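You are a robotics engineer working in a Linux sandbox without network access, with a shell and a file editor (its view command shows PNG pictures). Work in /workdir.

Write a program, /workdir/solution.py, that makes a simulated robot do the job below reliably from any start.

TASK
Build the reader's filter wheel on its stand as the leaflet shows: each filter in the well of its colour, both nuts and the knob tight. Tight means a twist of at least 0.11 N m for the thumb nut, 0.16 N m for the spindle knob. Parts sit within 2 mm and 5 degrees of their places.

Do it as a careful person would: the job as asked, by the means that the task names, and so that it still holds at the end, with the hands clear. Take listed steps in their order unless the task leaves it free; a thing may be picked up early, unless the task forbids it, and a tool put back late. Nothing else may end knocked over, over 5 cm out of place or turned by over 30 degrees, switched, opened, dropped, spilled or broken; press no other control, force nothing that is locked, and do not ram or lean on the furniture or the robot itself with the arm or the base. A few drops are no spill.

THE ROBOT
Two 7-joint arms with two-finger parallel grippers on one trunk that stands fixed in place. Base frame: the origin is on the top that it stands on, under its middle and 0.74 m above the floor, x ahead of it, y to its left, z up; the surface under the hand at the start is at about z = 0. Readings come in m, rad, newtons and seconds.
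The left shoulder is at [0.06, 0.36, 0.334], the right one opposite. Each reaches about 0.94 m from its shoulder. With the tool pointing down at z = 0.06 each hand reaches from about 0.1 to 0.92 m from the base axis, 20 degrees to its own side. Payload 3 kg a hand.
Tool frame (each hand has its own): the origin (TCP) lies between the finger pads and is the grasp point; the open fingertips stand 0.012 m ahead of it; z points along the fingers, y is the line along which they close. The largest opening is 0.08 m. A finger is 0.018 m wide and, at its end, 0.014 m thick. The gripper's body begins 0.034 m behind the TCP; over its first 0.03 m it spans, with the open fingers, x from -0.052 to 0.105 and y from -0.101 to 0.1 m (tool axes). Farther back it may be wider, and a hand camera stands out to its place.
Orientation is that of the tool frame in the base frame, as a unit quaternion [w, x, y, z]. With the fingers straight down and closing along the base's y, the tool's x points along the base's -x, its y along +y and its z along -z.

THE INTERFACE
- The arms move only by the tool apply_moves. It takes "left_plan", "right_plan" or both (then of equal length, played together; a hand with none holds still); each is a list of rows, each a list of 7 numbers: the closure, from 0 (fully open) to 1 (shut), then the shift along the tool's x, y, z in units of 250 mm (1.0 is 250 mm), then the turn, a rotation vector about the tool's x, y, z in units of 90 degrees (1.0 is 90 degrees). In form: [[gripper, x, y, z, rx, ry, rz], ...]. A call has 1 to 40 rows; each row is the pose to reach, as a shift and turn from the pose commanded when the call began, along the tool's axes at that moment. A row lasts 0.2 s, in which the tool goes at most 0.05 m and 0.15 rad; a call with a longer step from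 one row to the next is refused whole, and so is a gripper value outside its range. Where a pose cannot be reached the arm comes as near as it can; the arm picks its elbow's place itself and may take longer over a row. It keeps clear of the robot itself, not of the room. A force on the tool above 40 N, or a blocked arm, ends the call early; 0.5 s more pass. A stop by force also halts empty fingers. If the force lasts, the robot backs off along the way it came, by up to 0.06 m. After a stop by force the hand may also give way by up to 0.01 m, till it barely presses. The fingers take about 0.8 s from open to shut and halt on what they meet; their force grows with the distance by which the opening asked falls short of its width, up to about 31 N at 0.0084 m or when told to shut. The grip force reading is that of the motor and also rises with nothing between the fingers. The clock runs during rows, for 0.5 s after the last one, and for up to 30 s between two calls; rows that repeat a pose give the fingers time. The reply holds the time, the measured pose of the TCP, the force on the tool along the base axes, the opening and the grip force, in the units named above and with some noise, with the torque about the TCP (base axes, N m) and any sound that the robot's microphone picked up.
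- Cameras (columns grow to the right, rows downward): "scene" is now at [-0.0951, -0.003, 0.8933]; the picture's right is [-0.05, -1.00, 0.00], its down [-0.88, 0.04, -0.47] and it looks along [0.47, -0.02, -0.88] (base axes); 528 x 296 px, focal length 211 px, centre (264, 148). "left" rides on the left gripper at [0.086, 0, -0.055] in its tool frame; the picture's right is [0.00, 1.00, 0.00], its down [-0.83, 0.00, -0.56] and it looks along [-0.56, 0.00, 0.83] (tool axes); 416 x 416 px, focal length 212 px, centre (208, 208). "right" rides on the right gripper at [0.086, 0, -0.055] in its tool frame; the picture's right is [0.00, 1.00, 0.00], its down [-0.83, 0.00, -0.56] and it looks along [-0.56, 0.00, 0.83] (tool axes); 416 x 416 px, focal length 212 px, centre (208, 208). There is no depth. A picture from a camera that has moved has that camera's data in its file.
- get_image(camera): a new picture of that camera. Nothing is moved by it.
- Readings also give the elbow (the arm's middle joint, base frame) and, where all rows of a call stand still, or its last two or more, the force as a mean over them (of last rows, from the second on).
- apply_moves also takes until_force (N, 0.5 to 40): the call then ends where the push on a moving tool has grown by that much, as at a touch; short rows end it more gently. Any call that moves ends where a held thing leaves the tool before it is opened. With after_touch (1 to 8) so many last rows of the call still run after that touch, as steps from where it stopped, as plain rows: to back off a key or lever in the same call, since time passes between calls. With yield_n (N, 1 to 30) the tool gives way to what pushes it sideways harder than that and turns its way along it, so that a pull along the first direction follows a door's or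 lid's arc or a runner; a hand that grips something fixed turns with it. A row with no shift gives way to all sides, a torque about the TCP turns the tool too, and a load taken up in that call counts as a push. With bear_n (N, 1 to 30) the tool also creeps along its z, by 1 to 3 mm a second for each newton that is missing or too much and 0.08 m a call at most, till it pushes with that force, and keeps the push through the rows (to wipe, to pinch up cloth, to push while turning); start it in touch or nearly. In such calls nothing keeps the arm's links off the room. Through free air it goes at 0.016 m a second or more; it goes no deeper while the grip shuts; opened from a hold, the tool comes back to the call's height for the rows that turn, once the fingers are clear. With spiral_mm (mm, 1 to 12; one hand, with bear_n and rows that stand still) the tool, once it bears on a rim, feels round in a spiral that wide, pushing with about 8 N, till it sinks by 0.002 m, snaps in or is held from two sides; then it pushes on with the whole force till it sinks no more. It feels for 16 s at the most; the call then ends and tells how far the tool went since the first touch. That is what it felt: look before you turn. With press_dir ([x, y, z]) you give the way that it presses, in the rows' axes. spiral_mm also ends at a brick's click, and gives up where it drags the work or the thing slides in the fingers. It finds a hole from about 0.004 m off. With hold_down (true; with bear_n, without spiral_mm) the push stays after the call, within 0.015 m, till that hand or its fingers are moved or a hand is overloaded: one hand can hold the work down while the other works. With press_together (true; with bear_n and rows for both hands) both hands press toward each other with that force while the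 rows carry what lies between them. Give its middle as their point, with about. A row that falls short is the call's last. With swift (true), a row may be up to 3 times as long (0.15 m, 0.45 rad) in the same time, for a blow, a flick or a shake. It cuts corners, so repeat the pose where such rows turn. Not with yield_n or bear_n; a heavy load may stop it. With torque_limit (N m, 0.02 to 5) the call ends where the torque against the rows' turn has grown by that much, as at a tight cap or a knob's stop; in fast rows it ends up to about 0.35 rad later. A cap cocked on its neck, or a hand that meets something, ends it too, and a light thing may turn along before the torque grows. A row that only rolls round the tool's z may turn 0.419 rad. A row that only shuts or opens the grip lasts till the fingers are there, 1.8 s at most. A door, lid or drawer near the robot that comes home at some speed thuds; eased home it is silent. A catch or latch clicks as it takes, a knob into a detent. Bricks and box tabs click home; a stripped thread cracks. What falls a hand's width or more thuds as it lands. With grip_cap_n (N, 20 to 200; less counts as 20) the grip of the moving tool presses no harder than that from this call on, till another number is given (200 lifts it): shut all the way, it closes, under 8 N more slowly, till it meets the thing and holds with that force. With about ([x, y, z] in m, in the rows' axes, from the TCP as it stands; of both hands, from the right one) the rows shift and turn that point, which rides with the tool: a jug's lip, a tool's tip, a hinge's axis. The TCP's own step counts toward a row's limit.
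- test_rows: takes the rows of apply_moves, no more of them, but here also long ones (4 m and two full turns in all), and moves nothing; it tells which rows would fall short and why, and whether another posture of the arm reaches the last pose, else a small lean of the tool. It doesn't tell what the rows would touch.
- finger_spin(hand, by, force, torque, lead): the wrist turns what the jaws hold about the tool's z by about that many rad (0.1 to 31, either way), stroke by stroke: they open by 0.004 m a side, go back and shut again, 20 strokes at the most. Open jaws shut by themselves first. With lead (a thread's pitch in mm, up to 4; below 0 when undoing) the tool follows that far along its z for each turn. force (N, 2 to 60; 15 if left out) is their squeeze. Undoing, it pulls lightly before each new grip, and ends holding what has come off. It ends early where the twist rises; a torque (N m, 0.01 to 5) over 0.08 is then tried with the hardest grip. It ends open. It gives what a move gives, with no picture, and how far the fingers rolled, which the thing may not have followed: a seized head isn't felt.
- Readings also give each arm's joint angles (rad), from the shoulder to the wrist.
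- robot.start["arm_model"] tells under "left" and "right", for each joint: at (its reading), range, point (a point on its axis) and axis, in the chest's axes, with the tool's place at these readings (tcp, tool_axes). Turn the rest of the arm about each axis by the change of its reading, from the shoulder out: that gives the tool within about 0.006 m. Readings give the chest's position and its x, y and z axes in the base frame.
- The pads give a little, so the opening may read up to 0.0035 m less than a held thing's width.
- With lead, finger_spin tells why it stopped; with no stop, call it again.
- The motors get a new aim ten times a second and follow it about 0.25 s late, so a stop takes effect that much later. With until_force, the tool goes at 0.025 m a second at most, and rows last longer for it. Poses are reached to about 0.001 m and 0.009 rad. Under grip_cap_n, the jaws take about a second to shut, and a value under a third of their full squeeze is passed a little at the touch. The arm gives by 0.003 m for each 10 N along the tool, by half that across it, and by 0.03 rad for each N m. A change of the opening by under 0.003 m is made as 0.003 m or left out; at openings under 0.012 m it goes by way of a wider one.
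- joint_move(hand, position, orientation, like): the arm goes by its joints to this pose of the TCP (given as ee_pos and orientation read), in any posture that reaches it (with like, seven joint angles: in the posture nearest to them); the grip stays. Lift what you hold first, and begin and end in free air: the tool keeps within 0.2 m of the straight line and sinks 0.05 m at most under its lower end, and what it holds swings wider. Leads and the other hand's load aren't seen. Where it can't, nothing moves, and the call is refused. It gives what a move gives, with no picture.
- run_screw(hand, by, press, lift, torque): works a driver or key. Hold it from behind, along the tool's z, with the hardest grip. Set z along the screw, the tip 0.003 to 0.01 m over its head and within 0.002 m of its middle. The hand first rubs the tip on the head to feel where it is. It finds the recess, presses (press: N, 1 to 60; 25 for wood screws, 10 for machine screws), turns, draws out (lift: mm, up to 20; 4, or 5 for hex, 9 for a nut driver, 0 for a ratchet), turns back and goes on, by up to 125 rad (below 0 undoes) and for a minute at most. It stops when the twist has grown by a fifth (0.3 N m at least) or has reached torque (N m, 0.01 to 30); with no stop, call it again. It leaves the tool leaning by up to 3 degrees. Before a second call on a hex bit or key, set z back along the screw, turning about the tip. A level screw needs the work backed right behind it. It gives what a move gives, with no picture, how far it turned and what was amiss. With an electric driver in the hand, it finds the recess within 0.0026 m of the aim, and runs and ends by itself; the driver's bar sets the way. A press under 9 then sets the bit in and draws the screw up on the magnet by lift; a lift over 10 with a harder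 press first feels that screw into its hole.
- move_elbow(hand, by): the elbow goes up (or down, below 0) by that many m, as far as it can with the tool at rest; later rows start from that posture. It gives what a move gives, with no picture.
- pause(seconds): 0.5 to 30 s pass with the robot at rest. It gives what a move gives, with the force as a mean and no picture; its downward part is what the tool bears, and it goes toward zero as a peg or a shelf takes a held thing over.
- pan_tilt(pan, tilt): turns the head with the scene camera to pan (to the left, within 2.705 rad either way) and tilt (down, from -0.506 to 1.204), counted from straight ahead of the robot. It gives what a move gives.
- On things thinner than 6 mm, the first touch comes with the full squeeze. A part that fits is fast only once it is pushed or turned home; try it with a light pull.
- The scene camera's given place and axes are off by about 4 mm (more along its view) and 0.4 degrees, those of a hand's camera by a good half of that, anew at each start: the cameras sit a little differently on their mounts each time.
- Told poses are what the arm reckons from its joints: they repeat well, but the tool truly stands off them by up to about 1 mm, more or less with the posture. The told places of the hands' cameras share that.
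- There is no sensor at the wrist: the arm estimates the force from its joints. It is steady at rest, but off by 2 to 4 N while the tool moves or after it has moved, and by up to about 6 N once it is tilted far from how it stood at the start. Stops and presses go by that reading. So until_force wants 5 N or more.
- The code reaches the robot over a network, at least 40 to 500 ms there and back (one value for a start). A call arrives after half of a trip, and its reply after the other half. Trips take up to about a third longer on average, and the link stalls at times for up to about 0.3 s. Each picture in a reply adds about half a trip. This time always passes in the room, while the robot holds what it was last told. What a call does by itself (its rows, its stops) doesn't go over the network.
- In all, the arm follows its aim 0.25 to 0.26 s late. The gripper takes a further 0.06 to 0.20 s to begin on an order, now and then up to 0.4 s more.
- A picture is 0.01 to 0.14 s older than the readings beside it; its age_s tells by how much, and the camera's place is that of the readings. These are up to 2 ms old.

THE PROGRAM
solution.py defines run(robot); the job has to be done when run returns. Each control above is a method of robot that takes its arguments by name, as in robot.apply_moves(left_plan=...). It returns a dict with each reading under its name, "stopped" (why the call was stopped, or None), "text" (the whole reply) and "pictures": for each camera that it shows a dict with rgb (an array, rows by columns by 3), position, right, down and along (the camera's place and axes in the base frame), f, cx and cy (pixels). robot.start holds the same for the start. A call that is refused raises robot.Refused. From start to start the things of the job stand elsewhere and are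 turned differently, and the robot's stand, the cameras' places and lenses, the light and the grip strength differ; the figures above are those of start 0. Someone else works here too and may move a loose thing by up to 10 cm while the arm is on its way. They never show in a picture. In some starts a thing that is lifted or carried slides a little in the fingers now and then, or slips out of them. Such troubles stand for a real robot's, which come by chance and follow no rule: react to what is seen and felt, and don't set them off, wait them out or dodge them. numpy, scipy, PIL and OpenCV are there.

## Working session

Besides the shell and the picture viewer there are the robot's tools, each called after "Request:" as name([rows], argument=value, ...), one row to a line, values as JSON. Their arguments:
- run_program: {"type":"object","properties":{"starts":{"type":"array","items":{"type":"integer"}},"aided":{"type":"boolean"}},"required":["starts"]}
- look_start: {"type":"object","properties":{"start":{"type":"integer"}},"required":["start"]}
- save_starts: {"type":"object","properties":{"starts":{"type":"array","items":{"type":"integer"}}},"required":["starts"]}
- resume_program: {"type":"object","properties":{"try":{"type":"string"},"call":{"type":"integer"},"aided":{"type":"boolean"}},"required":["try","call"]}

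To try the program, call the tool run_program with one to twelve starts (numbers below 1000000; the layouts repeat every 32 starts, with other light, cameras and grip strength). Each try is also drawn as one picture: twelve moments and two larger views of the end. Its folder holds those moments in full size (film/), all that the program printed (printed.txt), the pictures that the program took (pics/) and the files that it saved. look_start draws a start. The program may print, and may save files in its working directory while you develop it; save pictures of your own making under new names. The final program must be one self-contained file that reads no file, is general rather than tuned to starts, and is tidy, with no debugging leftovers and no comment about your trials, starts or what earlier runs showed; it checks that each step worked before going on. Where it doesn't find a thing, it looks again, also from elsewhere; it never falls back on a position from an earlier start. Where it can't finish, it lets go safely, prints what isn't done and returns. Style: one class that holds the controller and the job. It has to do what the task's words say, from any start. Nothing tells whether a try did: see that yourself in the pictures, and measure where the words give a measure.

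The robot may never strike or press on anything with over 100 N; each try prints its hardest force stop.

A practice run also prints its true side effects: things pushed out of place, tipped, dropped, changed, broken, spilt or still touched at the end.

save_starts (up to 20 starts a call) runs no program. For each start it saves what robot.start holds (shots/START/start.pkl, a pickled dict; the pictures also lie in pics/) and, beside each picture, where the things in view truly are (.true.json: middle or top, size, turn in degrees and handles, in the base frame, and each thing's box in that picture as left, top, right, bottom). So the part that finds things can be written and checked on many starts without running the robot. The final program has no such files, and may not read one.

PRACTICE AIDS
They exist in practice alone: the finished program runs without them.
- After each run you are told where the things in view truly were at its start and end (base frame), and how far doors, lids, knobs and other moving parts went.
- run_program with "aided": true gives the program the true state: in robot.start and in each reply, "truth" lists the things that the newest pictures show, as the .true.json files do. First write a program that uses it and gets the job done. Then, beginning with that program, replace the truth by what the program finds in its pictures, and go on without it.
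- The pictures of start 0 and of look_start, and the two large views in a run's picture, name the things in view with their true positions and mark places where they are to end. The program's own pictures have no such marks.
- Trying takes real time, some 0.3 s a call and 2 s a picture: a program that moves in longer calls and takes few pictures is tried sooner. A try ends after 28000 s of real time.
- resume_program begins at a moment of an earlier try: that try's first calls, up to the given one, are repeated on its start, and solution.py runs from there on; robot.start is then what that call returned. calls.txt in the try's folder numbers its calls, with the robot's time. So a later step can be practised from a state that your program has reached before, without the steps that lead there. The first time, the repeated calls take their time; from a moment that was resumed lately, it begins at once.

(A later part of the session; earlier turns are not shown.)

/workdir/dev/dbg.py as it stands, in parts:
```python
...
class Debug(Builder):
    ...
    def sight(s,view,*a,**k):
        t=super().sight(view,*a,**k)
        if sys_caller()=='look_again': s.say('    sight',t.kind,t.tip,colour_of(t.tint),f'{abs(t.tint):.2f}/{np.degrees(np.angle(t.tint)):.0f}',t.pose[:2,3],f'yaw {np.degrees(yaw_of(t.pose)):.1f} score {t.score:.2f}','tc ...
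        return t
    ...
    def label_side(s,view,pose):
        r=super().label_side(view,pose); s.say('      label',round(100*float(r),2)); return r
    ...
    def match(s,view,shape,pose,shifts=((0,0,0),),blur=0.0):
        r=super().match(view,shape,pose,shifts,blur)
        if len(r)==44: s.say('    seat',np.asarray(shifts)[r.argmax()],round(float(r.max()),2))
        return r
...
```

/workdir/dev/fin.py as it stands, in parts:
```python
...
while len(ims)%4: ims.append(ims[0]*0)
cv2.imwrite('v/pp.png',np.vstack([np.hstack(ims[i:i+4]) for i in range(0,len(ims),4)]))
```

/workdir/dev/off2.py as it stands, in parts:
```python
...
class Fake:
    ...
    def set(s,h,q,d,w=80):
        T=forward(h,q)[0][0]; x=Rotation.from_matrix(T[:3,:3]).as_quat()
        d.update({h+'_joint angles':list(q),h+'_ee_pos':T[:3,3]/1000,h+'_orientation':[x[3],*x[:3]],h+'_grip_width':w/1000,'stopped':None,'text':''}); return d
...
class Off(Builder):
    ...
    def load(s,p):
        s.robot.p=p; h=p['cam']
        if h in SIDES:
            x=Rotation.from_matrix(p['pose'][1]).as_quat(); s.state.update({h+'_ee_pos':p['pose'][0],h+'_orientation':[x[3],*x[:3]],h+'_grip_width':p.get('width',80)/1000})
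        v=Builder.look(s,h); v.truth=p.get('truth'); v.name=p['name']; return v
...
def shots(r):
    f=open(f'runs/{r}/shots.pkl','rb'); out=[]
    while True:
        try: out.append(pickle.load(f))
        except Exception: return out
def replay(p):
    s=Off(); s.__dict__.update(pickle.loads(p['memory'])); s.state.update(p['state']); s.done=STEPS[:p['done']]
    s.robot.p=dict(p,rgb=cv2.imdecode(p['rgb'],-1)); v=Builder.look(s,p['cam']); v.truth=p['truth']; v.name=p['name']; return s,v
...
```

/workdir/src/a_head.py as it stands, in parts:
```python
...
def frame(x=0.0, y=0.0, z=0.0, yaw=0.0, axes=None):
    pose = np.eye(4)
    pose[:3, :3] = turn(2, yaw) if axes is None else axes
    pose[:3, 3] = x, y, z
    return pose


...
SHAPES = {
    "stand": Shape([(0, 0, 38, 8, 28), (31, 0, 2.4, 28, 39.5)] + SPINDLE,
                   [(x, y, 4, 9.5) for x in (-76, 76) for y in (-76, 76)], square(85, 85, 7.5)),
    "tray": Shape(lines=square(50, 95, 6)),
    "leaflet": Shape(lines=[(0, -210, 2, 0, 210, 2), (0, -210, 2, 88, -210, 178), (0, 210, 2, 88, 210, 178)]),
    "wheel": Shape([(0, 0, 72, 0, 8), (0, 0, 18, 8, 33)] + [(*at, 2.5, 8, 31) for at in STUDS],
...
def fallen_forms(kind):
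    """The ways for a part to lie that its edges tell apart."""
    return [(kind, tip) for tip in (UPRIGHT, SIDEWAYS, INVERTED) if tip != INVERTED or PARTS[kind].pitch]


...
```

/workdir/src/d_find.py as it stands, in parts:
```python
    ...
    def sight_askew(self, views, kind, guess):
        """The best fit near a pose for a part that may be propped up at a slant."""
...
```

```bash
cd /workdir && cat src/c_vision.py src/e_job.py
```

```text
    # ---------------------------------------------------------------- pictures

    def look(self, camera):
        """Take a picture and work out its edge directions and the part that the hand leaves free."""
        raw = self.call("get_image", camera=camera)["pictures"][camera]
        rgb = np.asarray(raw["rgb"], np.float32)
        axes = np.stack([raw["right"], raw["down"], raw["along"]], 1)
        view = SimpleNamespace(camera=camera, rgb=rgb, f=raw["f"], centre=np.array([raw["cx"], raw["cy"]]) - 0.5,
                               told=frame(*np.array(raw["position"]) * 1000, axes=axes),
                               tone=cv2.GaussianBlur(np.sqrt(rgb + 8), (0, 0), 0.7))
        view.free = np.zeros(rgb.shape[:2], np.float32)
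        view.free[3:-3, 3:-3] = 1
        if camera in SIDES:
            view.tool, view.joints = self.pose(camera), {hand: self.joints(hand) for hand in SIDES}
            view.free[372:] = 0
            for side in (1, -1):
                for piece in FINGER_SEEN:
                    corners = [(x, side * (self.width(camera) / 2 + y), z) for x in (-11, 11) for y, z in piece]
                    hull = cv2.convexHull(self.project(view, carry(view.tool, corners)).round().astype(np.int32))
                    cv2.fillConvexPoly(view.free, hull, 0)
        view.field = self.edge_field(view.tone) * view.free[..., None]
        return view

    @staticmethod
    def edge_field(tone):
        """Per pixel the doubled direction of the colour gradient, of length 1 on a clear edge."""
        du, dv = cv2.Scharr(tone, -1, 1, 0), cv2.Scharr(tone, -1, 0, 1)
        uu, vv, uv = (du * du).sum(2), (dv * dv).sum(2), (du * dv).sum(2)
        energy = uu + vv
        return np.dstack([uu - vv, 2 * uv]) / (energy + 6 * np.median(energy[energy > 0]) + 2)[..., None]

    def camera(self, view):
        return view.told @ self.mounts[view.camera]

    def project(self, view, points):
        local = carry(inv(self.camera(view)), points)
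        return view.centre + view.f * local[..., :2] / np.maximum(local[..., 2:], 1)

    @staticmethod
    def sample(image, pixels):
        grid = np.clip(pixels, -9, 9999).astype(np.float32).reshape(len(pixels), -1, 2)
        return cv2.remap(image, grid, None, cv2.INTER_LINEAR).reshape(pixels.shape[:-1] + image.shape[2:])

    @staticmethod
    def outline(shape, eye):
        """The points of a shape's edges that are seen from the eye, and the edges' directions there."""
        points, along = [], []
        lines = list(shape.lines)
        rings = list(shape.rings)
        for x, y, r, bottom, top in shape.solids:
            rings += [(x, y, r, bottom), (x, y, r, top)]
            distance = np.hypot(eye[0] - x, eye[1] - y)
            if distance > 1.5 * r and top - bottom > 9:
                for side in (1, -1):
                    dx, dy = polar(r, np.arctan2(eye[1] - y, eye[0] - x) + side * np.arccos(r / distance))
                    lines.append((x + dx, y + dy, bottom, x + dx, y + dy, top))
        for x, y, r, z in rings:
            spokes = circle(1, 0, int(8 * np.sqrt(r)))
            points.append((x, y, z) + r * spokes)
            along.append(spokes[:, [1, 0, 2]] * (-1, 1, 0))
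        for line in np.array(lines, float):
            step = line[3:] - line[:3]
            count = int(2 * np.sqrt(norm(step)) - 4)
            points.append(line[:3] + np.linspace(0, 1, count + 2)[1:-1, None] * step)
            along.append(np.tile(step / norm(step), (count, 1)))
        points, along = np.vstack(points), np.vstack(along)
        sight = eye - points + 1e-6
        seen = np.ones(len(points), bool)
        for x, y, r, bottom, top in shape.solids + shape.screens:
            first, last = np.sort(np.maximum(([[bottom], [top]] - points[:, 2]) / sight[:, 2], 0), axis=0)
            offset = (x, y) - points[:, :2]
            nearest = np.clip((offset * sight[:, :2]).sum(1) / (sight[:, :2] ** 2).sum(1), first, last)
            beyond = np.where(sight[:, 2] > 0, points[:, 2] > top - 2, points[:, 2] < bottom + 2)
            seen &= beyond | (norm(offset - nearest[:, None] * sight[:, :2], axis=1) > r - 0.05)
        return points[seen], along[seen]

    def edges_at(self, view, shape, pose):
        """A placed shape's seen edge points and, in the picture, their places and normals."""
        pose = pose @ shape.lie
        points, along = self.outline(shape, carry(inv(pose), self.camera(view)[:3, 3]))
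        pixels = self.project(view, carry(pose, points))
        along = self.project(view, carry(pose, points + 0.1 * along)) - pixels
        return carry(pose, points), pixels, along[:, ::-1] * (1, -1) / (norm(along, axis=1)[:, None] + 1e-9)

    def match(self, view, shape, pose, shifts=((0, 0, 0),), blur=0.0):
        """How well the picture shows the shape (0 to 1) at each of these shifts from the pose."""
        points, _, normal = self.edges_at(view, shape, pose)
        pixels = self.project(view, points + np.asarray(shifts, float)[:, None])
        field = cv2.GaussianBlur(view.field, (0, 0), blur) if blur else view.field
        total = np.einsum("spk,pk->s", self.sample(field, pixels), doubled(normal))
        return total / np.maximum(self.sample(view.free, pixels).sum(1), 0.6 * len(points))

    def weakest_side(self, view, thing):
        """The match on the worst side of a sighting: low where it only lies along the edge of something else."""
        _, pixels, normal = self.edges_at(view, shape_of(thing.kind, thing.tip), thing.pose)
        scores = (self.sample(view.field, pixels[None])[0] * doubled(normal)).sum(1)
        bearings = np.angle((pixels - pixels.mean(0)) @ (1, 1j))
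        return min(np.average(scores, weights=(np.cos(bearings - side) > 0.3) + 1e-6) for side in YAWS[::3])

    def search(self, views, shape, pose, reach, step, turns=(0,), blur=0.0):
        """The best match on a level grid round the pose, and its score."""
        steps = np.arange(-(reach // step), reach // step + 1) * step
        shifts = np.array([(x, y, 0) for x in steps for y in steps])
        scores = np.array([np.mean([self.match(view, shape, pose @ frame(yaw=angle), shifts, blur)
                                    for view in views], 0) for angle in turns])
        k, s = np.unravel_index(scores.argmax(), scores.shape)
        return frame(*shifts[s]) @ pose @ frame(yaw=turns[k]), scores.max()

    def nearest_edges(self, view, pixels, normal, reach):
        """Distance along each normal to the best edge within reach (px), and whether there is one."""
        steps = np.arange(-reach - 1, reach + 1.01, 0.25)
        strips = pixels[:, None] + steps[:, None] * normal[:, None]
        tangent = normal[:, None, ::-1] * (1, -1)
        profile = sum(self.sample(view.tone, strips + k * tangent) for k in (-1, 0, 1)) / 3
        slope, steps = norm(profile[:, 4:] - profile[:, :-4], axis=2), steps[2:-2]
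        before, peak, after = slope[:, :-2], slope[:, 1:-1], slope[:, 2:]
        worth = peak * (peak >= before) * (peak > after) * np.exp(-(steps[1:-1] / reach) ** 2)
        best = np.arange(len(pixels)), worth.argmax(1)
        bend = np.minimum(before - 2 * peak + after, -1e-6)[best]
        distance = steps[1:-1][best[1]] + 0.125 * (before - after)[best] / bend
        place = pixels + distance[:, None] * normal
        return distance, (worth[best] > 0) & (norm(self.sample(view.field, place), axis=1) > 0.4)

    def fit(self, views, shape, pose, leeway, reach=3.0, calibrate=False):
        """Refine a pose on the pictures' edges, and with calibrate the camera's mount as well.

        leeway tells how far the pose may be off along and about the base's axes.
        """
        prior = 1 / np.square(np.r_[leeway, MOUNT_LEEWAY if calibrate else np.zeros(6)] + 1e-6)
        total = np.zeros(12)
        for span in np.geomspace(reach, 1.2, 8):
            lhs, rhs = np.diag(prior), -prior * total
            for view in views:
                points, pixels, normal = self.edges_at(view, shape, pose)
                distance, found = self.nearest_edges(view, pixels, normal, span)
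                eye, axes = self.camera(view)[:3, 3], self.camera(view)[:3, :3]
                slant = ((pixels - view.centre) * normal).sum(1)
                pull = np.c_[view.f * normal, -slant] @ axes.T / ((points - eye) @ axes[:, 2])[:, None]
                rows = np.c_[pull, np.cross(points - pose[:3, 3], pull),
                             -pull @ axes, -np.cross(points - eye, pull) @ axes]
                weight = found / (1 + (3 * distance / span) ** 2)
                lhs += rows.T @ (weight[:, None] * rows)
                rhs += rows.T @ (weight * distance)
            step = np.linalg.solve(lhs, rhs)
            total += step
            pose = frame(*pose[:3, 3] + step[:3], axes=Rotation.from_rotvec(step[3:6]).as_matrix() @ pose[:3, :3])
            if calibrate:
                self.mounts[views[0].camera] @= frame(*step[6:9], axes=Rotation.from_rotvec(step[9:]).as_matrix())
        return pose

    # ---------------------------------------------------------------- handling

    def grips(self, step, tip):
        """For each hand the grips, in the frame of a part's place, that get it to its seat or nearer to upright."""
        part, seat = PARTS[step.kind], self.assembly() @ step.seat
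        if tip != UPRIGHT:
            sides = YAWS if tip == INVERTED else (0,)
            return dict.fromkeys(SIDES, [tipping_grip(part, tip, side, LEANS[k]) for side in sides for k in (0, -1)])
        tools = [pointing_down(0, 0, part.grip, yaw) for yaw in YAWS]
        period = 2 * np.pi / part.ways
        grips = {}
        for hand in SIDES:
            ways = self.rank(hand, [seat @ tool for tool in tools], opening_at(seat, part.width), dearest=AWKWARD + 5)
            yaws = np.array([yaw_of(inv(seat) @ way.tool) for way in ways])
            grips[hand] = [tool for tool in tools if (abs(wrap(yaws - yaw_of(tool), period)) < 0.01).any()]
        return grips

    def other_grips(self, thing):
        """Sets of grips that only serve to fetch a part, each with the part's width between the jaws and their opening.

        A hand that cannot come nearer takes the part farther out on its fingertips, or sweeps it in with one of them.
        """
        part, holds = PARTS[thing.kind], [(YAWS, PARTS[thing.kind].width)]
        low = part.grip + 1 if thing.kind in DISCS else 17.5
        if thing.tip == SIDEWAYS:
            holds, low = [(YAWS[::12], part.width), (YAWS[6::12], part.top)], max(low, part.radius)
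        for offset, play in ((3, None), (7, None), (10, None), (3, 5), (6, 80), (10, 80)):
            for sides, width in holds:
                opening = min(width + play, 80) if play else opening_at(thing.pose, width)
                aside = 38 - width / 2 if opening == 80 else 0
                tools = [pointing_down(0, 0, low if thing.tip else part.grip, side) for side in sides]
                tools += [slanting(side, offset, low, lean) @ frame(y=y)
                          for side in sides for lean in LEANS if abs(lean) > offset / 20 for y in {aside, -aside}]
                yield tools, width, opening

    def reach_for(self, step, thing):
        """Bring a hand over a part. Returns the grip, the part's width in it, and whether it gets the part on."""
        width = PARTS[step.kind].width
        tiers = [(self.grips(step, thing.tip), width, opening_at(thing.pose, width))]
        tiers += [(dict.fromkeys(SIDES, tools), *sizes) for tools, *sizes in self.other_grips(thing)]
        for tier, (grips, width, opening) in enumerate(tiers):
            choices = {hand: [thing.pose @ tool for tool in tools] for hand, tools in grips.items()}
            tool = self.go_over(choices, opening, dearest=99 if tier or thing.tip else AWKWARD)
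            if tool is not None:
                self.opening[self.hand] = opening
                return tool, width, tier == 0
        raise Setback("no hand gets at it")

    def look_again(self, step, thing, stage):
        """A fresh sighting of the upright part that the hand is coming down to, where the camera has a view of it."""
        view = self.look(self.hand)
        screens = TRUNK + (posts(self.fitted(self.assembly()).solids) if thing.pose[2, 3] < 20 else [])
        if self.camera(view)[2, 3] < thing.pose[2, 3] + 50 or self.is_hidden(view, thing.pose, screens):
            return thing
        kinds = [step.kind] if stage == 2 else DISCS if step.kind in DISCS else SMALL
        seen = self.sight([view], [(kind, UPRIGHT) for kind in kinds], thing.pose, turn_known=stage > 0)
        if seen.score < (0.2 if stage else 0.35) or gap(seen.pose, thing.pose) > (3 if stage == 2 else 7):
            self.scan(view)
            raise Setback("it is not where it was")
        # The colour is judged from high up, where nothing stands before it. In the hand's shadow it may fade to white.
        if stage or colour_of(seen.tint) == "white":
            seen.tint = thing.tint
        if not may_be(step, seen):
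            self.note(seen)
            raise Setback("from nearby it is another part")
        if stage == 0:
            self.scan(view)
            self.forget(seen)
        return seen

    def close_in(self, step, thing, tool):
        """Go down to a part in stages, in case it has been moved. Returns the last sighting."""
        for stage in range(3):
            if stage == 1:
                if clearance(placed_balls(tool[None], hand_balls(self.opening[self.hand])), self.obstacles()) < 0.5:
                    self.note(thing)
                    raise Setback("something is in the way")
                self.move(drawn_back(tool, tool[2, 3] + 24))
            elif stage == 2:
                self.feel(tool, stride=5)
            if thing.tip == UPRIGHT:
                before, thing = thing, self.look_again(step, thing, stage)
                tool = frame(*thing.pose[:2, 3] - before.pose[:2, 3]) @ tool
        if abs(self.pose(self.hand)[2, 3] - tool[2, 3]) > 2:
            self.note(thing)
            raise Setback("the fingers met something")
        return thing

    def pick(self, step, thing):
        """Take a step's part and lift it."""
        part = PARTS[step.kind]
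        tool, width, suited = self.reach_for(step, thing)
        thing = self.close_in(step, thing, tool)
        grasp, tip, opening = inv(self.pose(self.hand)) @ thing.pose, thing.tip, self.opening[self.hand]
        grasp[1, 3] = 0
        self.grip(0)
        if abs(self.width(self.hand) - width + 1) > 2.5:
            self.grip(opening)
            self.fallen.add((step.kind, step.colour))
            raise Setback("the fingers did not get it")
        seats = [self.assembly() @ other.seat for other in STEPS if other.kind == step.kind]
        if part.pitch and tip == UPRIGHT and any(gap(thing.pose, seat) < 3 for seat in seats):
            self.unscrew(part)
        if tip != UPRIGHT and suited:
            tip -= 1
            grasp = inv(tipping_grip(part, tip, np.pi, LEANS[0 if grasp[0, 2] > 0 else -1]))
        self.doubts = []
        self.held = SimpleNamespace(step=step, kind=step.kind, tip=tip, tint=thing.tint, width=width, grasp=grasp)
        if not is_level(thing.pose):
            self.move(frame(z=55) @ self.pose(self.hand))
            raise Setback("it lay askew and has to be laid flat first")
        self.rise()

    def carry_over(self, places):
        """Bring the held part over one of some poses. Returns that pose, or None."""
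        tools = [place @ inv(self.held.grasp) for place in places]
        tool = self.go_over({self.hand: tools}, opening_at(places[0], self.held.width))
        return None if tool is None else tool @ self.held.grasp

    def release(self):
        """Let go of the held part and go up. Returns a sighting of where it was left."""
        held, self.held = self.held, None
        pose = self.pose(self.hand) @ held.grasp
        self.grip(opening_at(pose, held.width))
        self.rise()
        pose = frame(*pose[:3, 3], yaw_of(pose))
        return SimpleNamespace(kind=held.kind, tip=held.tip, pose=pose, tint=held.tint, trust=1)

    def set_down(self):
        """Put the held part on a free spot of the bench from which it is easily got on."""
        part, tip = PARTS[self.held.kind], self.held.tip
        grips = self.grips(self.held.step, tip)

        def is_handy(place):
            return any(self.rank(hand, [place @ tool for tool in tools], part.width + 14, dearest=EASY + 8 * bool(tip))
                       for hand, tools in grips.items())

        spots = np.array([(x, y, 10, part.radius) for x in range(180, 540, 30) for y in range(-480, 481, 30)])
        free = clearance(spots[:, None], self.obstacles())
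        cost = norm(spots[:, :2] - self.pose(self.hand)[:2, 3], axis=1) + 10 * np.maximum(35 - free, 0)
        for x, y, *_ in spots[free > 8][cost[free > 8].argsort()]:
            places = [frame(x, y, 0, yaw) for yaw in YAWS[::2]]
            places = list(filter(is_handy, places)) if tip == SIDEWAYS else places * is_handy(places[0])
            spot = self.carry_over(places) if places else None
            if spot is not None:
                tool = spot @ inv(self.held.grasp)
                self.move(drawn_back(tool, tool[2, 3] + 20))
                self.feel(tool)
                thing = self.release()
                thing.pose[2, 3] = 0
                self.note(thing)
                return
        raise Failure("there is no free spot to put the part down")

    # ---------------------------------------------------------------- assembling

    def assembly(self):
        return self.stands[self.hand] @ frame(yaw=self.wheel_play)

    def measure_assembly(self, view, screens):
        """The assembly's pose as this picture shows it, past some cylinders that hide it."""
        pose = self.assembly()
        shape = self.fitted(frame()) if self.done else SHAPES["stand"]
        shape = shape._replace(solids=shape.solids + SPINDLE * bool(self.done), screens=moved(screens, inv(pose)))
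        return self.fit([view], shape, pose, (0.3, 0.3, 0, 0, 0, 0.01 if self.done else 0.001))

    def measure_grasp(self, view):
        """The held part's pose in the tool's frame as the picture shows it; it must not have slid far.

        A part that has moved much is likelier to have slid down than aside. Only a disc shows its tilt.
        """
        shape, expected = SHAPES[self.held.kind], view.tool @ self.held.grasp
        shifts = np.mgrid[-2:2.1:0.5, -2:2.1:0.5, -6:1.1:0.5].reshape(3, -1).T
        odds = self.match(view, shape, expected, shifts, 0.7) - 0.02 * (abs(shifts) ** (2, 2, 1)).sum(1)
        leeway = (2, 2, 1, 0.02, 0.02, 0.03) if self.held.kind in DISCS else (1, 1, 1, 0, 0, 0)
        pose = self.fit([view], shape, frame(*shifts[odds.argmax()]) @ expected, leeway, reach=2.5)
        slide = difference(expected, pose)
        if self.match(view, shape, pose)[0] < 0.25 or norm(slide[:2]) > 4 or norm(slide[3:5]) > 0.03:
            raise Setback("it has slid in the fingers")
        return inv(view.tool) @ pose

    def insert(self, tool):
        """Lower the held part until the tool is at its pose, feeling for the way in where it catches."""
        wiggle = np.outer(np.sin(np.arange(1, 25) * np.pi / 6) * np.linspace(0.02, 0.06, 24), (0, 0, 0, 0, 0, 1))
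        self.feel(frame(z=-0.5) @ tool)
        for changes, options in 2 * [(np.zeros((3, 6)), {"spiral_mm": 3}), (wiggle, {})]:
            if self.pose(self.hand)[2, 3] < tool[2, 3] + 1.2:
                return
            self.play(changes, bear_n=8, **options)
            here = self.pose(self.hand)
            self.feel(frame(z=tool[2, 3] - here[2, 3] - 0.5) @ here)
        if self.pose(self.hand)[2, 3] > tool[2, 3] + 2:
            raise Setback("it does not go in")

    def screw_home(self, part):
        """Run the held part down its thread with long strokes of the wrist, then tighten it."""
        hand, sign = self.hand, SIGNS[self.hand][6]
        first, last = (LOWEST[6] + 0.35, HIGHEST[6] - 0.35)[::int(sign)]

        def roll(angle):
            count = int(abs(angle) / 0.4) + 1
            return np.outer(np.arange(1, count + 1) / count, (0, 0, 0, 0, 0, angle))

        rest, bottom = (THREAD_TURNS - 0.3) * 2 * np.pi, self.pose(hand)[2, 3] - THREAD_TURNS * part.pitch
        while True:
            angle = min(rest, max(sign * (last - self.joints(hand)[6]), 0.1))
            rest -= angle
            lead = (0, 0, part.pitch * angle / (2 * np.pi), 0, 0, 0)
            if self.play(np.vstack([lead, roll(angle) + lead]), torque_limit=0.4) or rest < 0.1:
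                break
            # A hand that stands off the thread's axis feels a push toward it.
            push = (self.state[f"{hand}_force"] @ self.pose(hand)[:3, :3])[:2]
            back = np.vstack([np.zeros(6), roll(-min(rest + 2.5, abs(self.joints(hand)[6] - first)))])
            back[:, :2] = 0.18 * push.clip(-12, 12) * (norm(push) > 4)
            self.play(np.vstack([np.zeros(6), back, back[-1]]), [part.width + 8] * (len(back) + 1) + [0])
        return self.tighten(part, bottom)

    def tighten(self, part, bottom):
        """Turn on until a fresh grip meets the twist at once. Past the bottom, where fingers slip, ask for less."""
        slips = 0
        for _ in range(9):
            past = self.pose(self.hand)[2, 3] < bottom - 0.5
            reply = self.call("finger_spin", hand=self.hand, by=8, force=30, lead=0.01 if past else part.pitch,
                              torque=part.torque * (1.13 if slips > 1 else 1.3))
            if "rose to the torque" not in reply["text"]:
                slips += past
            elif float(reply["fingers rolled"]) < 0.3:
                return True
        return False

    def unscrew(self, part):
        """Take a part that has gone on badly off its thread again."""
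        for _ in range(3):
            self.call("finger_spin", hand=self.hand, by=-20, force=30, lead=-part.pitch)
            if self.width(self.hand) < part.width + 2:
                return
        raise Failure("it does not come off its thread again")

    def measure_seat(self, step, view):
        """The pose of a step's seat as a picture shows it, with the part in it."""
        shape, seat = SHAPES[step.kind], self.assembly() @ step.seat
        if step.kind == "wheel":
            return self.fit([view], shape, seat, (0.3, 0.3, 0, 0, 0, 0.03))
        return self.measure_assembly(view, moved(shape.solids, seat)) @ step.seat

    def height_in_seat(self, step, views):
        """How high over its seat some pictures show a step's part; infinite if they don't show it there."""
        shape = SHAPES[step.kind]._replace(screens=self.fitted(inv(step.seat)).solids)
        shifts = np.outer(np.arange(-2, 20, 0.5), (0, 0, 1))
        scores = np.mean([self.match(view, shape, self.measure_seat(step, view), shifts) for view in views], 0)
        return shifts[scores.argmax(), 2] if scores.max() > 0.3 else np.inf

    def check_seat(self, step, thing):
        """Look whether the part that was let go sits in its place; if not, it counts as loose again.

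        From one side alone, a part that is off centre seems to be too high or too low.
        """
        view = self.look(self.hand)
        seat, height = self.measure_seat(step, view), self.height_in_seat(step, [view])
        play = difference(self.stands[self.hand] @ step.seat, seat)[5]
        if height > 1.5:
            height = self.height_in_seat(step, self.look_round(step.kind, seat) or [view])
        if height == np.inf:
            self.scan(view)
            self.fallen.add((step.kind, step.colour))
            raise Setback("it is not in its place")
        if height > 2:
            thing.pose = frame(z=height) @ seat
            self.note(thing)
            raise Setback("it sits too high")
        self.wheel_play = play

    def check_filters(self):
        """Whether all filters still sit in their wells. One that has been knocked out has to be done again."""
        views = self.look_round("wheel", self.assembly() @ self.done[0].seat)
        assemblies = [self.measure_assembly(view, []) for view in views]
        count, self.shaken = len(self.done), False
        for step in self.done[1:]:
            shape = SHAPES["filter"]._replace(screens=self.fitted(inv(step.seat)).solids)
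            if views and all(self.match(view, shape, at @ step.seat)[0] < 0.4 for view, at in zip(views, assemblies)):
                print(f"The {step.name} has been knocked out of its seat.")
                self.done.remove(step)
                self.fallen.add((step.kind, step.colour))
        return len(self.done) == count

    def mount(self, step):
        """Put the held part in its seat."""
        part = PARTS[step.kind]
        if self.held.tip != UPRIGHT or self.held.grasp[2, 2] > -0.997:
            raise Setback("it has to be taken again with an upright hand")
        start = frame(z=part.pitch * THREAD_TURNS) @ step.seat
        seat = self.carry_over([self.assembly() @ start @ frame(yaw=yaw) for yaw in YAWS[::len(YAWS) // part.ways]])
        if seat is None:
            raise Setback("the hand does not get it to its seat")
        above = frame(z=part.entry + 6 - start[2, 3])
        self.move(above @ seat @ inv(self.held.grasp))
        view = self.look(self.hand)
        self.held.grasp = self.measure_grasp(view)
        screens = moved(SHAPES[step.kind].solids, view.tool @ self.held.grasp)
        tool = self.measure_assembly(view, screens) @ inv(self.assembly()) @ seat @ inv(self.held.grasp)
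        self.move(frame(z=-3) @ above @ tool)
        self.insert(tool)
        fast = not part.pitch or self.screw_home(part)
        thing = self.release()
        self.check_seat(step, thing)
        if not fast:
            self.note(thing)
            raise Setback("it does not get tight")

    # ---------------------------------------------------------------- the job

    def empty_hand(self):
        self.rise()
        if self.held:
            self.set_down()

    def persist(self, name, action):
        """Do something, beginning again with an empty hand after each setback."""
        for self.attempt in range(ATTEMPTS):
            try:
                self.empty_hand()
                return action()
            except (Setback, self.robot.Refused) as setback:
                print(f"{name}: {setback}; trying again.")
        raise Failure(f"{name} failed {ATTEMPTS} times")

    def prepare(self):
        """Get both arms out of the way, and look at the bench."""
        for self.hand in SIDES:
            self.rise(370)
        for self.hand in sorted(SIDES, key=lambda hand: SIDES[hand] * self.pose(hand)[1, 3]):
            self.park()
        self.survey(pan=0.25 * (0, 1, -1)[self.attempt % 3])

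    def assemble(self, step):
        """Do a step. The plate has to wait if it would cover a filter that is no longer in its seat."""
        thing = self.find(step)
        on_bench = is_level(thing.pose) and thing.pose[2, 3] < 10
        if step.kind == "plate" and on_bench and self.shaken and not self.check_filters():
            self.note(thing)
            return
        self.pick(step, thing)
        self.mount(step)
        self.done.append(step)

    def pending(self):
        return [step for step in STEPS if step not in self.done]

    def build(self):
        try:
            self.persist("survey", self.prepare)
            while self.pending():
                step = self.pending()[0]
                self.persist(step.name, lambda: self.assemble(step))
            print("The filter wheel is built.")
        except Failure as failure:
            print(f"Stopped: {failure}. Not done: {', '.join(step.name for step in self.pending())}.")
        try:
            self.persist("parking", self.park)
        except Failure as failure:
            print(f"The {self.hand} hand is not parked: {failure}.")


def run(robot):
    Builder(robot).build()
```

```bash
cd /workdir && cat dev/mk.py dev/ed.py; ls runs | tail -8
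```

```text
import sys
src=''.join(open(f'/workdir/src/{n}.py').read() for n in ('a_head','b_arm','c_vision','d_find','e_job'))
if __name__=='__main__':
    for extra in sys.argv[1:]: src+='\n\n'+open(f'/workdir/dev/{extra}.py').read()
    compile(src,'solution.py','exec'); open('/workdir/solution.py','w').write(src); print(len(src.splitlines()),'lines')
def sub(f,a,b):
    s=open(f).read(); assert s.count(a)==1,(f,a,s.count(a)); open(f,'w').write(s.replace(a,b))
A,B,C,D,E=[f'src/{n}.py' for n in ('a_head','b_arm','c_vision','d_find','e_job')]
029_start34
029_start35
029_start36
029_start40
029_start43
029_start44
030_start46
030_start48
```

```bash
cd /workdir && cat dev/off2.py; cat dev/dbg.py | head -120; grep -n -i "yellow" runs/030_start48/log.txt | cut -c1-260 | head -40
```

```text
import sys,pickle,glob,time; sys.path.insert(0,'/workdir'); sys.path.insert(0,'/workdir/dev')
import mk; exec(mk.src)
from tl import sheet
import tl
np.set_printoptions(precision=2,suppress=True,linewidth=170)
def pics(r): return pickle.load(open(f'runs/{r}/pics.pkl','rb'))
def overlay(s,v,items,sc=3,crop=True,gain=1.5,mask=False):
    im=np.clip(v.rgb*gain,0,255)
    if mask: im[v.free==0]+=(40,0,0)
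    im=cv2.resize(np.clip(im,0,255).astype(np.uint8),None,fx=sc,fy=sc,interpolation=cv2.INTER_CUBIC); U=[]
    for shape,pose in items:
        uv=(s.edges_at(v,shape,pose)[1]+0.5)*sc-0.5; U.append(uv)
        for u in uv:
            if abs(u).max()<9999: cv2.circle(im,(int(round(u[0])),int(round(u[1]))),1,(0,255,0),-1)
    if crop:
        U=np.vstack(U); a=np.maximum(U.min(0)-25,0).astype(int); b=(U.max(0)+25).astype(int); im=im[a[1]:b[1],a[0]:b[0]]
    return im[::-1,::-1] if v.camera!='scene' else im
def alltruth(P):
    out={}
    for p in P:
        for t in p['truth'] or []: out[(t['name'],round(t['centre'][0],2),round(t['centre'][1],2))]=t
    return list(out.values())
STARTS=(1,2,3,4,5,6,7,8,9,11,13,14)
KIND={'filter wheel':'wheel','retaining plate':'plate','optical filter':'filter','thumb nut':'nut','drive pulley':'pulley','spindle knob':'knob'}
class Fake:
    """Kinematic stand-in for the robot."""
    class Refused(Exception): pass
    def __init__(s): s.start={}; s.log=[]; [s.set(h,Builder.nearest_posture(h,PARKED[h]),s.start) for h in SIDES]
    def set(s,h,q,d,w=80):
        T=forward(h,q)[0][0]; x=Rotation.from_matrix(T[:3,:3]).as_quat()
        d.update({h+'_joint angles':list(q),h+'_ee_pos':T[:3,3]/1000,h+'_orientation':[x[3],*x[:3]],h+'_grip_width':w/1000,'stopped':None,'text':''}); return d
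    def joint_move(s,hand,position,orientation,like): s.log.append((hand,np.array(position)*1000,np.array(like))); return s.set(hand,np.array(like),{})
    def test_rows(s,**k): return {'text':'ok'}
    def pan_tilt(s,**k): return {}
    def get_image(s,camera): return {'pictures':{camera:s.p}}
class Off(Builder):
    def __init__(s,P=None): super().__init__(Fake()); s.P=P
    def load(s,p):
        s.robot.p=p; h=p['cam']
        if h in SIDES:
            x=Rotation.from_matrix(p['pose'][1]).as_quat(); s.state.update({h+'_ee_pos':p['pose'][0],h+'_orientation':[x[3],*x[:3]],h+'_grip_width':p.get('width',80)/1000})
        v=Builder.look(s,h); v.truth=p.get('truth'); v.name=p['name']; return v
    def look(s,c): return s.load(s.P[0])
    def look_from(s,hands,x,y,z,yaw):
        k=[i for i,p in enumerate(s.P) if p['cam']==hands[0] and p['name']==('survey' if z==220 else 'stand')]
        if not k: return None
        return s.load(s.P.pop(k[0]))
def shots(r):
    f=open(f'runs/{r}/shots.pkl','rb'); out=[]
    while True:
        try: out.append(pickle.load(f))
        except Exception: return out
def replay(p):
    s=Off(); s.__dict__.update(pickle.loads(p['memory'])); s.state.update(p['state']); s.done=STEPS[:p['done']]
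    s.robot.p=dict(p,rgb=cv2.imdecode(p['rgb'],-1)); v=Builder.look(s,p['cam']); v.truth=p['truth']; v.name=p['name']; return s,v
def box(x0,x1,y0,y1,z0,z1):
    L=[]
    for z in (z0,z1): L+=[(x0,y0,z,x1,y0,z),(x1,y0,z,x1,y1,z),(x1,y1,z,x0,y1,z),(x0,y1,z,x0,y0,z)]
    return L+[(x,y,z0,x,y,z1) for x in (x0,x1) for y in (y0,y1)]
import pickle, time
np.set_printoptions(precision=2, suppress=True, linewidth=170)
KIND={'filter wheel':'wheel','retaining plate':'plate','optical filter':'filter','thumb nut':'nut','drive pulley':'pulley','spindle knob':'knob'}
class Debug(Builder):
    def __init__(s, robot):
        super().__init__(robot); s.shots=[]; s.n=0; s.tag=''; s.file=open('shots.pkl','wb')
    def say(s,*a): print(f"[{s.n} {s.state['t']:.0f}]",*a,flush=True)
    CAP=2600
    def call(s, control, **k):
        if s.state['t']>s.CAP: s.say('TIME CAP'); raise KeyError('cap')
        try: r=super().call(control, **k)
        except s.robot.Refused as e: s.say('REFUSED',control,s.joints(s.hand),[np.round(b,2) for a,b in k.items() if a in('like','position')],e); raise
        s.n+=1; h=s.hand
        if control=='get_image': s.raw=r['pictures'][k['camera']]
        if control=='joint_move':
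            e=s.joints(h)-k['like']
            if abs(e).max()>.4: s.say('   posture off',e)
        if control=='test_rows' and 'fall short' in r['text']: s.say('   test',s.pose(h)[:3,3],f'yaw {yaw_of(s.pose(h)):.2f}',s.joints(h),s.joints(OTHER[h]),r['text'][:170])
        opts={a:b for a,b in k.items() if 'plan' not in a}
        if control=='finger_spin' or control=='apply_moves' and (opts or r['stopped']) or control=='joint_move' and r['stopped']:
            s.say('    ',control,opts,s.pose(h)[:3,3],'F',r[h+'_force'],'T',r[h+'_wrist_torque'][2],'w',r[h+'_grip_width'],r.get('fingers rolled',''),'|',r['stopped'] or '', r['text'][:200].split('\n')[0] if 'spiral_mm' in opts else '')
        if 'microphone' in r.get('text','') or r.get('sound'): s.say('   sound',[l for l in r['text'].split('\n') if 'microphone' in l or 'sound' in l])
        return r
    def look(s,camera):
        v=super().look(camera); p=dict(s.raw); p['rgb']=cv2.imencode('.png',np.asarray(p['rgb']))[1]
        p.update(cam=camera,n=s.n,name=sys_caller(),tag=s.tag,truth=s.state.get('truth'),state={k:x for k,x in s.state.items() if k not in('pictures','truth','arm_model','text')},
                 memory=pickle.dumps({k:getattr(s,k) for k in ('opening','hand','mounts','balance','stands','wheel_play','room','floors','loose','fallen','doubts','shaken')}|{'held':s.held and SimpleNamespace(**vars(s.held)|{'step':None})}),done=len(s.done))
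        pickle.dump(p,s.file); s.file.flush(); return v
    def assemble(s,step):
        s.tag=step.name; s.say('==',step.name); return super().assemble(step)
    def survey(s,pan):
        super().survey(pan); s.say('stands',[(S[:2,3],round(yaw_of(S),4)) for S in s.stands.values()],[difference(np.eye(4),m)*[1,1,1,1e3,1e3,1e3] for m in s.mounts.values()][1:])
        s.say('map',*[f"{colour_of(t.tint) if t.kind=='filter' else t.kind}({t.pose[0,3]:.0f},{t.pose[1,3]:.0f}):{t.score:.2f}" for t in s.loose])
    def reach_for(s,*a):
        tool,w,ok=super().reach_for(*a); s.say('  reach',s.hand,tool[:3,3],f'yaw {yaw_of(tool):.2f} lean {np.arcsin(tool[2,0]):.2f} tip {a[1].tip} {ok} w {w} op {s.opening[s.hand]}',s.joints(s.hand)); return tool,w,ok
    def sight(s,view,*a,**k):
        t=super().sight(view,*a,**k)
        if sys_caller()=='look_again': s.say('    sight',t.kind,t.tip,colour_of(t.tint),f'{abs(t.tint):.2f}/{np.degrees(np.angle(t.tint)):.0f}',t.pose[:2,3],f'yaw {np.degrees(yaw_of(t.pose)):.1f} score {t.score:.2f}','tcp',view[0].tool[:3,3])
        return t
    def told(s,t):
        if t is None: return 'None'
        T=[u for u in s.state.get('truth') or [] if u['name'] in KIND and np.hypot(*np.array(u['centre'][:2])*1000-t.pose[:2,3])<20]
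        return f"{t.kind} tip{t.tip} {colour_of(t.tint)} {t.pose[:3,3].round(1)} yaw {np.degrees(yaw_of(t.pose)):.0f} slant {np.degrees(np.arccos(min(1,t.pose[2,2]))):.0f} score {getattr(t,'score',9):.2f} TRUE {[(KIND[u['name']],(np.array(u['centre'])*1000).round().tolist(),u['yaw'],u['tilt']) for u in T]}"
    def hunt(s,view,step):
        t0=time.process_time(); L=super().hunt(view,step); s.say('    hunt',view.tool[:2,3],f'{time.process_time()-t0:.1f}s',*['\n         '+s.told(t) for t in L]); return L
    def inspect(s,step,thing):
        s.say('   inspect',s.told(thing)); t=super().inspect(step,thing); s.say('   ->',s.told(t)); return t
    def label_side(s,view,pose):
        r=super().label_side(view,pose); s.say('      label',round(100*float(r),2)); return r
    def measure_grasp(s,view):
        g=super().measure_grasp(view); s.say('    grasp',s.held.grasp[:3,3],'w',s.width(s.hand),'moved',g[:3,3]-s.held.grasp[:3,3]); return g
    def measure_assembly(s,view,screens):
        p=super().measure_assembly(view,screens); s.say('    assembly',difference(s.stands[s.hand],p)[[0,1,5]]*[1,1,57.3]); return p
    def height_in_seat(s,step,views):
        h=super().height_in_seat(step,views)
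        if len(views)>1: s.say('   ALL ROUND',len(views),h)
        return h
    def insert(s,tool):
        s.say('    insert',tool[:3,3],'now',difference(tool,s.pose(s.hand))*[1,1,1,1e3,1e3,1e3])
        super().insert(tool)
    def match(s,view,shape,pose,shifts=((0,0,0),),blur=0.0):
        r=super().match(view,shape,pose,shifts,blur)
        if len(r)==44: s.say('    seat',np.asarray(shifts)[r.argmax()],round(float(r.max()),2))
        return r
def sys_caller():
    import sys
    return sys._getframe(2).f_code.co_name
def run(robot):
    import sys,builtins
    log=open('log.txt','w'); keep=builtins.print
    Debug.say=lambda s,*a: keep(f"[{s.n} {s.state['t']:.0f}]",*a,file=log,flush=True)
    globals()['print']=lambda *a,**k:(keep(*a,file=log,flush=True),'upright hand' in str(a) or keep(*a))
    Debug(robot).build()
2:[38 63] map blue(405,-339):0.91 violet(518,-344):0.88 red(560,-279):0.89 knob(522,-218):0.86 nut(133,-240):0.83 nut(399,-275):0.90 pulley(473,-136):0.86 teal(473,-37):0.93 wheel(138,160):0.77 white(198,-92):0.89 yellow(269,-121):0.95 green(460,22):0.95 orang
156:[309 447] == yellow filter
158:yellow filter: the yellow filter is nowhere to be seen; trying again.
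159:[369 627] == yellow filter
167:         filter tip0 yellow [354.2  12.5  36. ] yaw -0 slant 0 score 0.63 TRUE []
168:[383 686]    inspect filter tip0 yellow [354.2  12.5  36. ] yaw -0 slant 0 score 0.63 TRUE []
174:         filter tip0 yellow [354.3  -0.2  36. ] yaw 0 slant 0 score 0.73 TRUE []
175:[416 769]    inspect filter tip0 yellow [ 270.1 -123.3    7. ] yaw -0 slant 0 score 0.86 TRUE [('filter', [268.0, -123.0, 11.0], 175.0, 0)]
180:[436 806]    -> filter tip2 yellow [ 268.5 -124.8    7. ] yaw 0 slant 0 score 0.85 TRUE [('filter', [268.0, -123.0, 11.0], 175.0, 0)]
183:yellow filter: it has to be taken again with an upright hand; trying again.
185:[449 842] == yellow filter
186:[449 842]    inspect filter tip1 yellow [ 390.3 -210.3    0. ] yaw -90 slant 0 score 9.00 TRUE [('filter', [394.0, -213.0, 13.0], -176.0, 90)]
187:[471 874]    -> filter tip1 yellow [ 394.3 -212.3    0. ] yaw -88 slant 0 score 0.76 TRUE [('filter', [394.0, -213.0, 13.0], -176.0, 90)]
190:yellow filter: it has to be taken again with an upright hand; trying again.
192:[483 908] == yellow filter
193:[483 908]    inspect filter tip0 yellow [ 419.6 -330.4    0. ] yaw -90 slant 0 score 9.00 TRUE [('filter', [419.0, -330.0, 7.0], -132.0, 180)]
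198:[503 938]    -> filter tip2 yellow [ 419.3 -330.2    0. ] yaw -90 slant 0 score 0.92 TRUE [('filter', [419.0, -330.0, 7.0], -132.0, 180)]
201:yellow filter: it has to be taken again with an upright hand; trying again.
203:[517 971] == yellow filter
204:[517 971]    inspect filter tip1 yellow [ 389.9 -209.9    0. ] yaw -90 slant 0 score 9.00 TRUE [('filter', [390.0, -210.0, 12.0], 0.0, 90)]
205:[539 1003]    -> filter tip1 yellow [ 390.5 -209.6    0. ] yaw -91 slant 0 score 0.77 TRUE [('filter', [390.0, -210.0, 12.0], 0.0, 90)]
208:yellow filter: it has to be taken again with an upright hand; trying again.
210:[551 1037] == yellow filter
211:[551 1037]    inspect filter tip0 yellow [ 419.6 -328.9    0. ] yaw -90 slant 0 score 9.00 TRUE [('filter', [420.0, -330.0, 7.0], -34.0, 0)]
216:[571 1066]    -> filter tip0 yellow [ 419.9 -330.     0. ] yaw -90 slant 0 score 0.91 TRUE [('filter', [420.0, -330.0, 7.0], -34.0, 0)]
218:[574 1075]     sight filter 0 yellow 0.30/50 [ 420.06 -329.49] yaw -90.3 score 0.93 tcp [ 420.1 -330.1  129.8]
219:[576 1079]     sight filter 0 yellow 0.32/49 [ 419.88 -330.29] yaw -90.3 score 0.90 tcp [ 419.1 -330.    43.1]
221:[578 1081]     sight filter 0 yellow 0.33/48 [ 419.84 -329.92] yaw -90.3 score 0.86 tcp [ 420.3 -329.8   20.3]
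284:[683 1229]     sight nut 0 yellow 0.25/44 [ 397.2 -278.1] yaw 0.0 score 0.92 tcp [ 397.5 -277.8  130.4]
285:[685 1232]     sight nut 0 yellow 0.35/42 [ 397.07 -278.25] yaw 0.0 score 0.90 tcp [ 396.7 -278.2   40.3]
287:[687 1235]     sight nut 0 yellow 0.32/43 [ 397.2  -278.36] yaw -0.0 score 0.90 tcp [ 397.5 -277.8   16.6]
314:[732 1442]     sight nut 0 yellow 0.25/55 [ 135.3  -242.09] yaw -0.0 score 0.82 tcp [ 171.2 -180.4  130.1]
320:[748 1466]     sight nut 0 yellow 0.28/44 [ 179.31 -182.62] yaw -0.1 score 0.81 tcp [ 179.4 -180.6  130.3]
321:[750 1469]     sight nut 0 yellow 0.35/42 [ 179.21 -182.  ] yaw -0.1 score 0.78 tcp [ 179.4 -182.7   40.2]
323:[752 1471]     sight nut 0 yellow 0.34/42 [ 179.39 -181.8 ] yaw -0.1 score 0.69 tcp [ 179.  -182.1   16.9]
```

```bash
cd /workdir && ls shots | head -50 | tr '\n' ' '; echo; python3 - <<'E'
import json,glob,collections
c=collections.Counter()
for d in sorted(glob.glob('shots/*')):
    seen=set()
    for f in glob.glob(d+'/**/*.true.json',recursive=True):
        T=json.load(open(f))
        T=T if isinstance(T,list) else T.get('things',T)
        for t in T:
            k=(t['name'],tuple(t.get('centre',t.get('top',[]))))
            if k in seen: continue
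            seen.add(k)
            if 'centre' in t: c[(t['name'],round(t['centre'][2]*1000))]+=1
for k,v in sorted(c.items()): print(k,v)
E
sed -n 172,182p runs/030_start48/log.txt | cut -c1-220; cat dev/p18.py
```

```text
0 1 10 11 12 13 14 15 2 20 21 22 23 24 25 26 27 28 29 3 30 31 4 5 6 7 8 9 
('drive pulley', 7) 27
('filter holder', 4) 19
('filter wheel', 17) 28
('leaflet', 133) 28
('optical filter', 7) 154
('retaining plate', 8) 28
('spindle knob', 10) 25
('thumb nut', 7) 27
[413 757]     hunt [219.7 200.3] 3.8s
[416 769]     hunt [419.5   0.1] 5.2s 
         filter tip0 yellow [354.3  -0.2  36. ] yaw 0 slant 0 score 0.73 TRUE []
[416 769]    inspect filter tip0 yellow [ 270.1 -123.3    7. ] yaw -0 slant 0 score 0.86 TRUE [('filter', [268.0, -123.0, 11.0], 175.0, 0)]
[436 806]       label 0.1
[436 806]       label -0.04
[436 806]       label 0.14
[436 806]       label -0.41
[436 806]    -> filter tip2 yellow [ 268.5 -124.8    7. ] yaw 0 slant 0 score 0.85 TRUE [('filter', [268.0, -123.0, 11.0], 175.0, 0)]
[438 816]   reach left [ 270.62 -126.01   23.5 ] yaw 2.62 lean -0.55 tip 2 True w 25 op 39 [ 0.96  0.64  0.06  1.64  0.23  1.36 -2.75]
[440 820]      apply_moves {'until_force': 15} [ 271.3 -126.1   23.6] F [0.7, 1.5, 0.0] T -0.06 w 0.0395  |  
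class Debug(Debug):
    CAP=4000
    def height_in_seat(s,step,views):
        h=super().height_in_seat(step,views)
        return 5 if len(views)==1 else h
    def find(s,step):
        if step.name=='yellow filter' and s.attempt==0:
            for t in s.loose:
                if may_be(step,t): t.tint=0.7+0j; s.say('CORRUPT tint')
        if step.name=='drive pulley' and s.attempt==0:
            for t in s.loose:
                if may_be(step,t): t.kind='knob'; t.trust=2; s.say('CORRUPT kind')
        return super().find(step)
```

```bash
cd /workdir && ls runs/030_start48 && python3 - <<'E'
exec(open('dev/off2.py').read())
S=shots('030_start48')
seen=set()
for p in S:
    for t in p['truth'] or []:
        if t['name'] in('optical filter','filter holder'):
            k=(t['name'],tuple(np.round(np.array(t['centre'])*1000)))
            if k not in seen and abs(k[1][0]-268)<130 and abs(k[1][1]+123)<130:
                seen.add(k); print(p['n'],k,t.get('yaw'),t.get('tilt'),t.get('size'))
E
```

```text
calls.txt
film
film.png
log.txt
pics
printed.txt
shots.pkl
solution.py
5 ('optical filter', (np.float64(198.0), np.float64(-93.0), np.float64(7.0))) 19.0 0 [0.025, 0.025, 0.014]
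5 ('optical filter', (np.float64(177.0), np.float64(0.0), np.float64(7.0))) -115.0 0 [0.025, 0.025, 0.014]
5 ('filter holder', (np.float64(292.0), np.float64(-191.0), np.float64(4.0))) -90.0 0 [0.19, 0.1, 0.007]
7 ('optical filter', (np.float64(268.0), np.float64(-123.0), np.float64(11.0))) 175.0 0 [0.025, 0.025, 0.014]
283 ('optical filter', (np.float64(309.0), np.float64(-3.0), np.float64(53.0))) -154.0 1 [0.025, 0.025, 0.014]
288 ('optical filter', (np.float64(310.0), np.float64(-3.0), np.float64(38.0))) -154.0 0 [0.025, 0.025, 0.014]
455 ('optical filter', (np.float64(394.0), np.float64(-213.0), np.float64(13.0))) -176.0 90 [0.025, 0.025, 0.014]
523 ('optical filter', (np.float64(390.0), np.float64(-210.0), np.float64(12.0))) 0.0 90 [0.025, 0.025, 0.014]
584 ('optical filter', (np.float64(350.0), np.float64(-3.0), np.float64(53.0))) 108.0 1 [0.025, 0.025, 0.014]
589 ('optical filter', (np.float64(350.0), np.float64(-3.0), np.float64(38.0))) 108.0 0 [0.025, 0.025, 0.014]
628 ('optical filter', (np.float64(351.0), np.float64(-3.0), np.float64(38.0))) 109.0 0 [0.025, 0.025, 0.014]
667 ('optical filter', (np.float64(311.0), np.float64(-3.0), np.float64(38.0))) -153.0 0 [0.025, 0.025, 0.014]
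708 ('optical filter', (np.float64(350.0), np.float64(-4.0), np.float64(38.0))) 108.0 0 [0.025, 0.025, 0.014]
```

```bash
cd /workdir && python3 - <<'E'
exec(open('dev/off2.py').read())
S=shots('030_start48')
ims=[]
for p in S:
    if 416<p['n']<=436 and p['name']=='look_round':
        s,v=replay(p)
        for z in (2,3,4,5,6,7):
            pose=frame(268.5,-124.8,z)
            print(p['n'],z,round(float(s.match(v,SHAPES['filter'],pose)[0]),2),round(100*float(s.label_side(v,pose)),2),end=' | ')
        print()
        ims.append(np.clip(v.rgb*1.5,0,255).astype(np.uint8)[::-1,::-1])
views=[replay(p)[1] for p in S if 416<p['n']<=436 and p['name']=='look_round']
s,_=replay([p for p in S if 416<p['n']<=436 and p['name']=='look_round'][0])
guess=frame(270.1,-123.3,7)
t=s.sight_askew(views,'filter',guess); print(t.pose[:3,3],t.score,t.tip,t.pose[2,2])
for z in (0,-4,4):
    t=s.sight(views,fallen_forms('filter'),frame(z=z)@guess,14); print(t.pose[:3,3],t.score,t.tip,[round(100*float(s.label_side(v,t.pose)),2) for v in views])
from PIL import Image
Image.fromarray(np.vstack([np.hstack(ims[:2]),np.hstack(ims[2:4])])).resize((1248,1248)).save('v/pp.png')
E
```

```text
420 2 0.5 -0.21 | 420 3 0.66 -0.29 | 420 4 0.81 -0.17 | 420 5 0.85 -0.04 | 420 6 0.72 0.03 | 420 7 0.53 0.1 | 
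425 2 0.54 0.12 | 425 3 0.64 0.14 | 425 4 0.82 0.08 | 425 5 0.84 -0.04 | 425 6 0.74 -0.04 | 425 7 0.64 -0.04 | 
430 2 0.49 -0.14 | 430 3 0.62 -0.1 | 430 4 0.82 0.09 | 430 5 0.84 0.28 | 430 6 0.68 0.33 | 430 7 0.6 0.15 | 
435 2 0.58 0.32 | 435 3 0.66 0.54 | 435 4 0.81 0.61 | 435 5 0.83 0.46 | 435 6 0.7 0.07 | 435 7 0.55 -0.43 | 
[ 268.49 -124.76    4.57] 0.8576302001331233 0 1.0
[ 268.66 -125.25    5.66] 0.7405680694643212 0 [-0.1, -0.04, 0.33, -0.03]
[ 268.45 -124.75    4.57] 0.8534923846678106 0 [-0.08, -0.01, 0.21, 0.5]
[ 273.85 -125.61   10.77] 0.28671458679732725 0 [2.95, 1.56, 0.86, 0.18]
```

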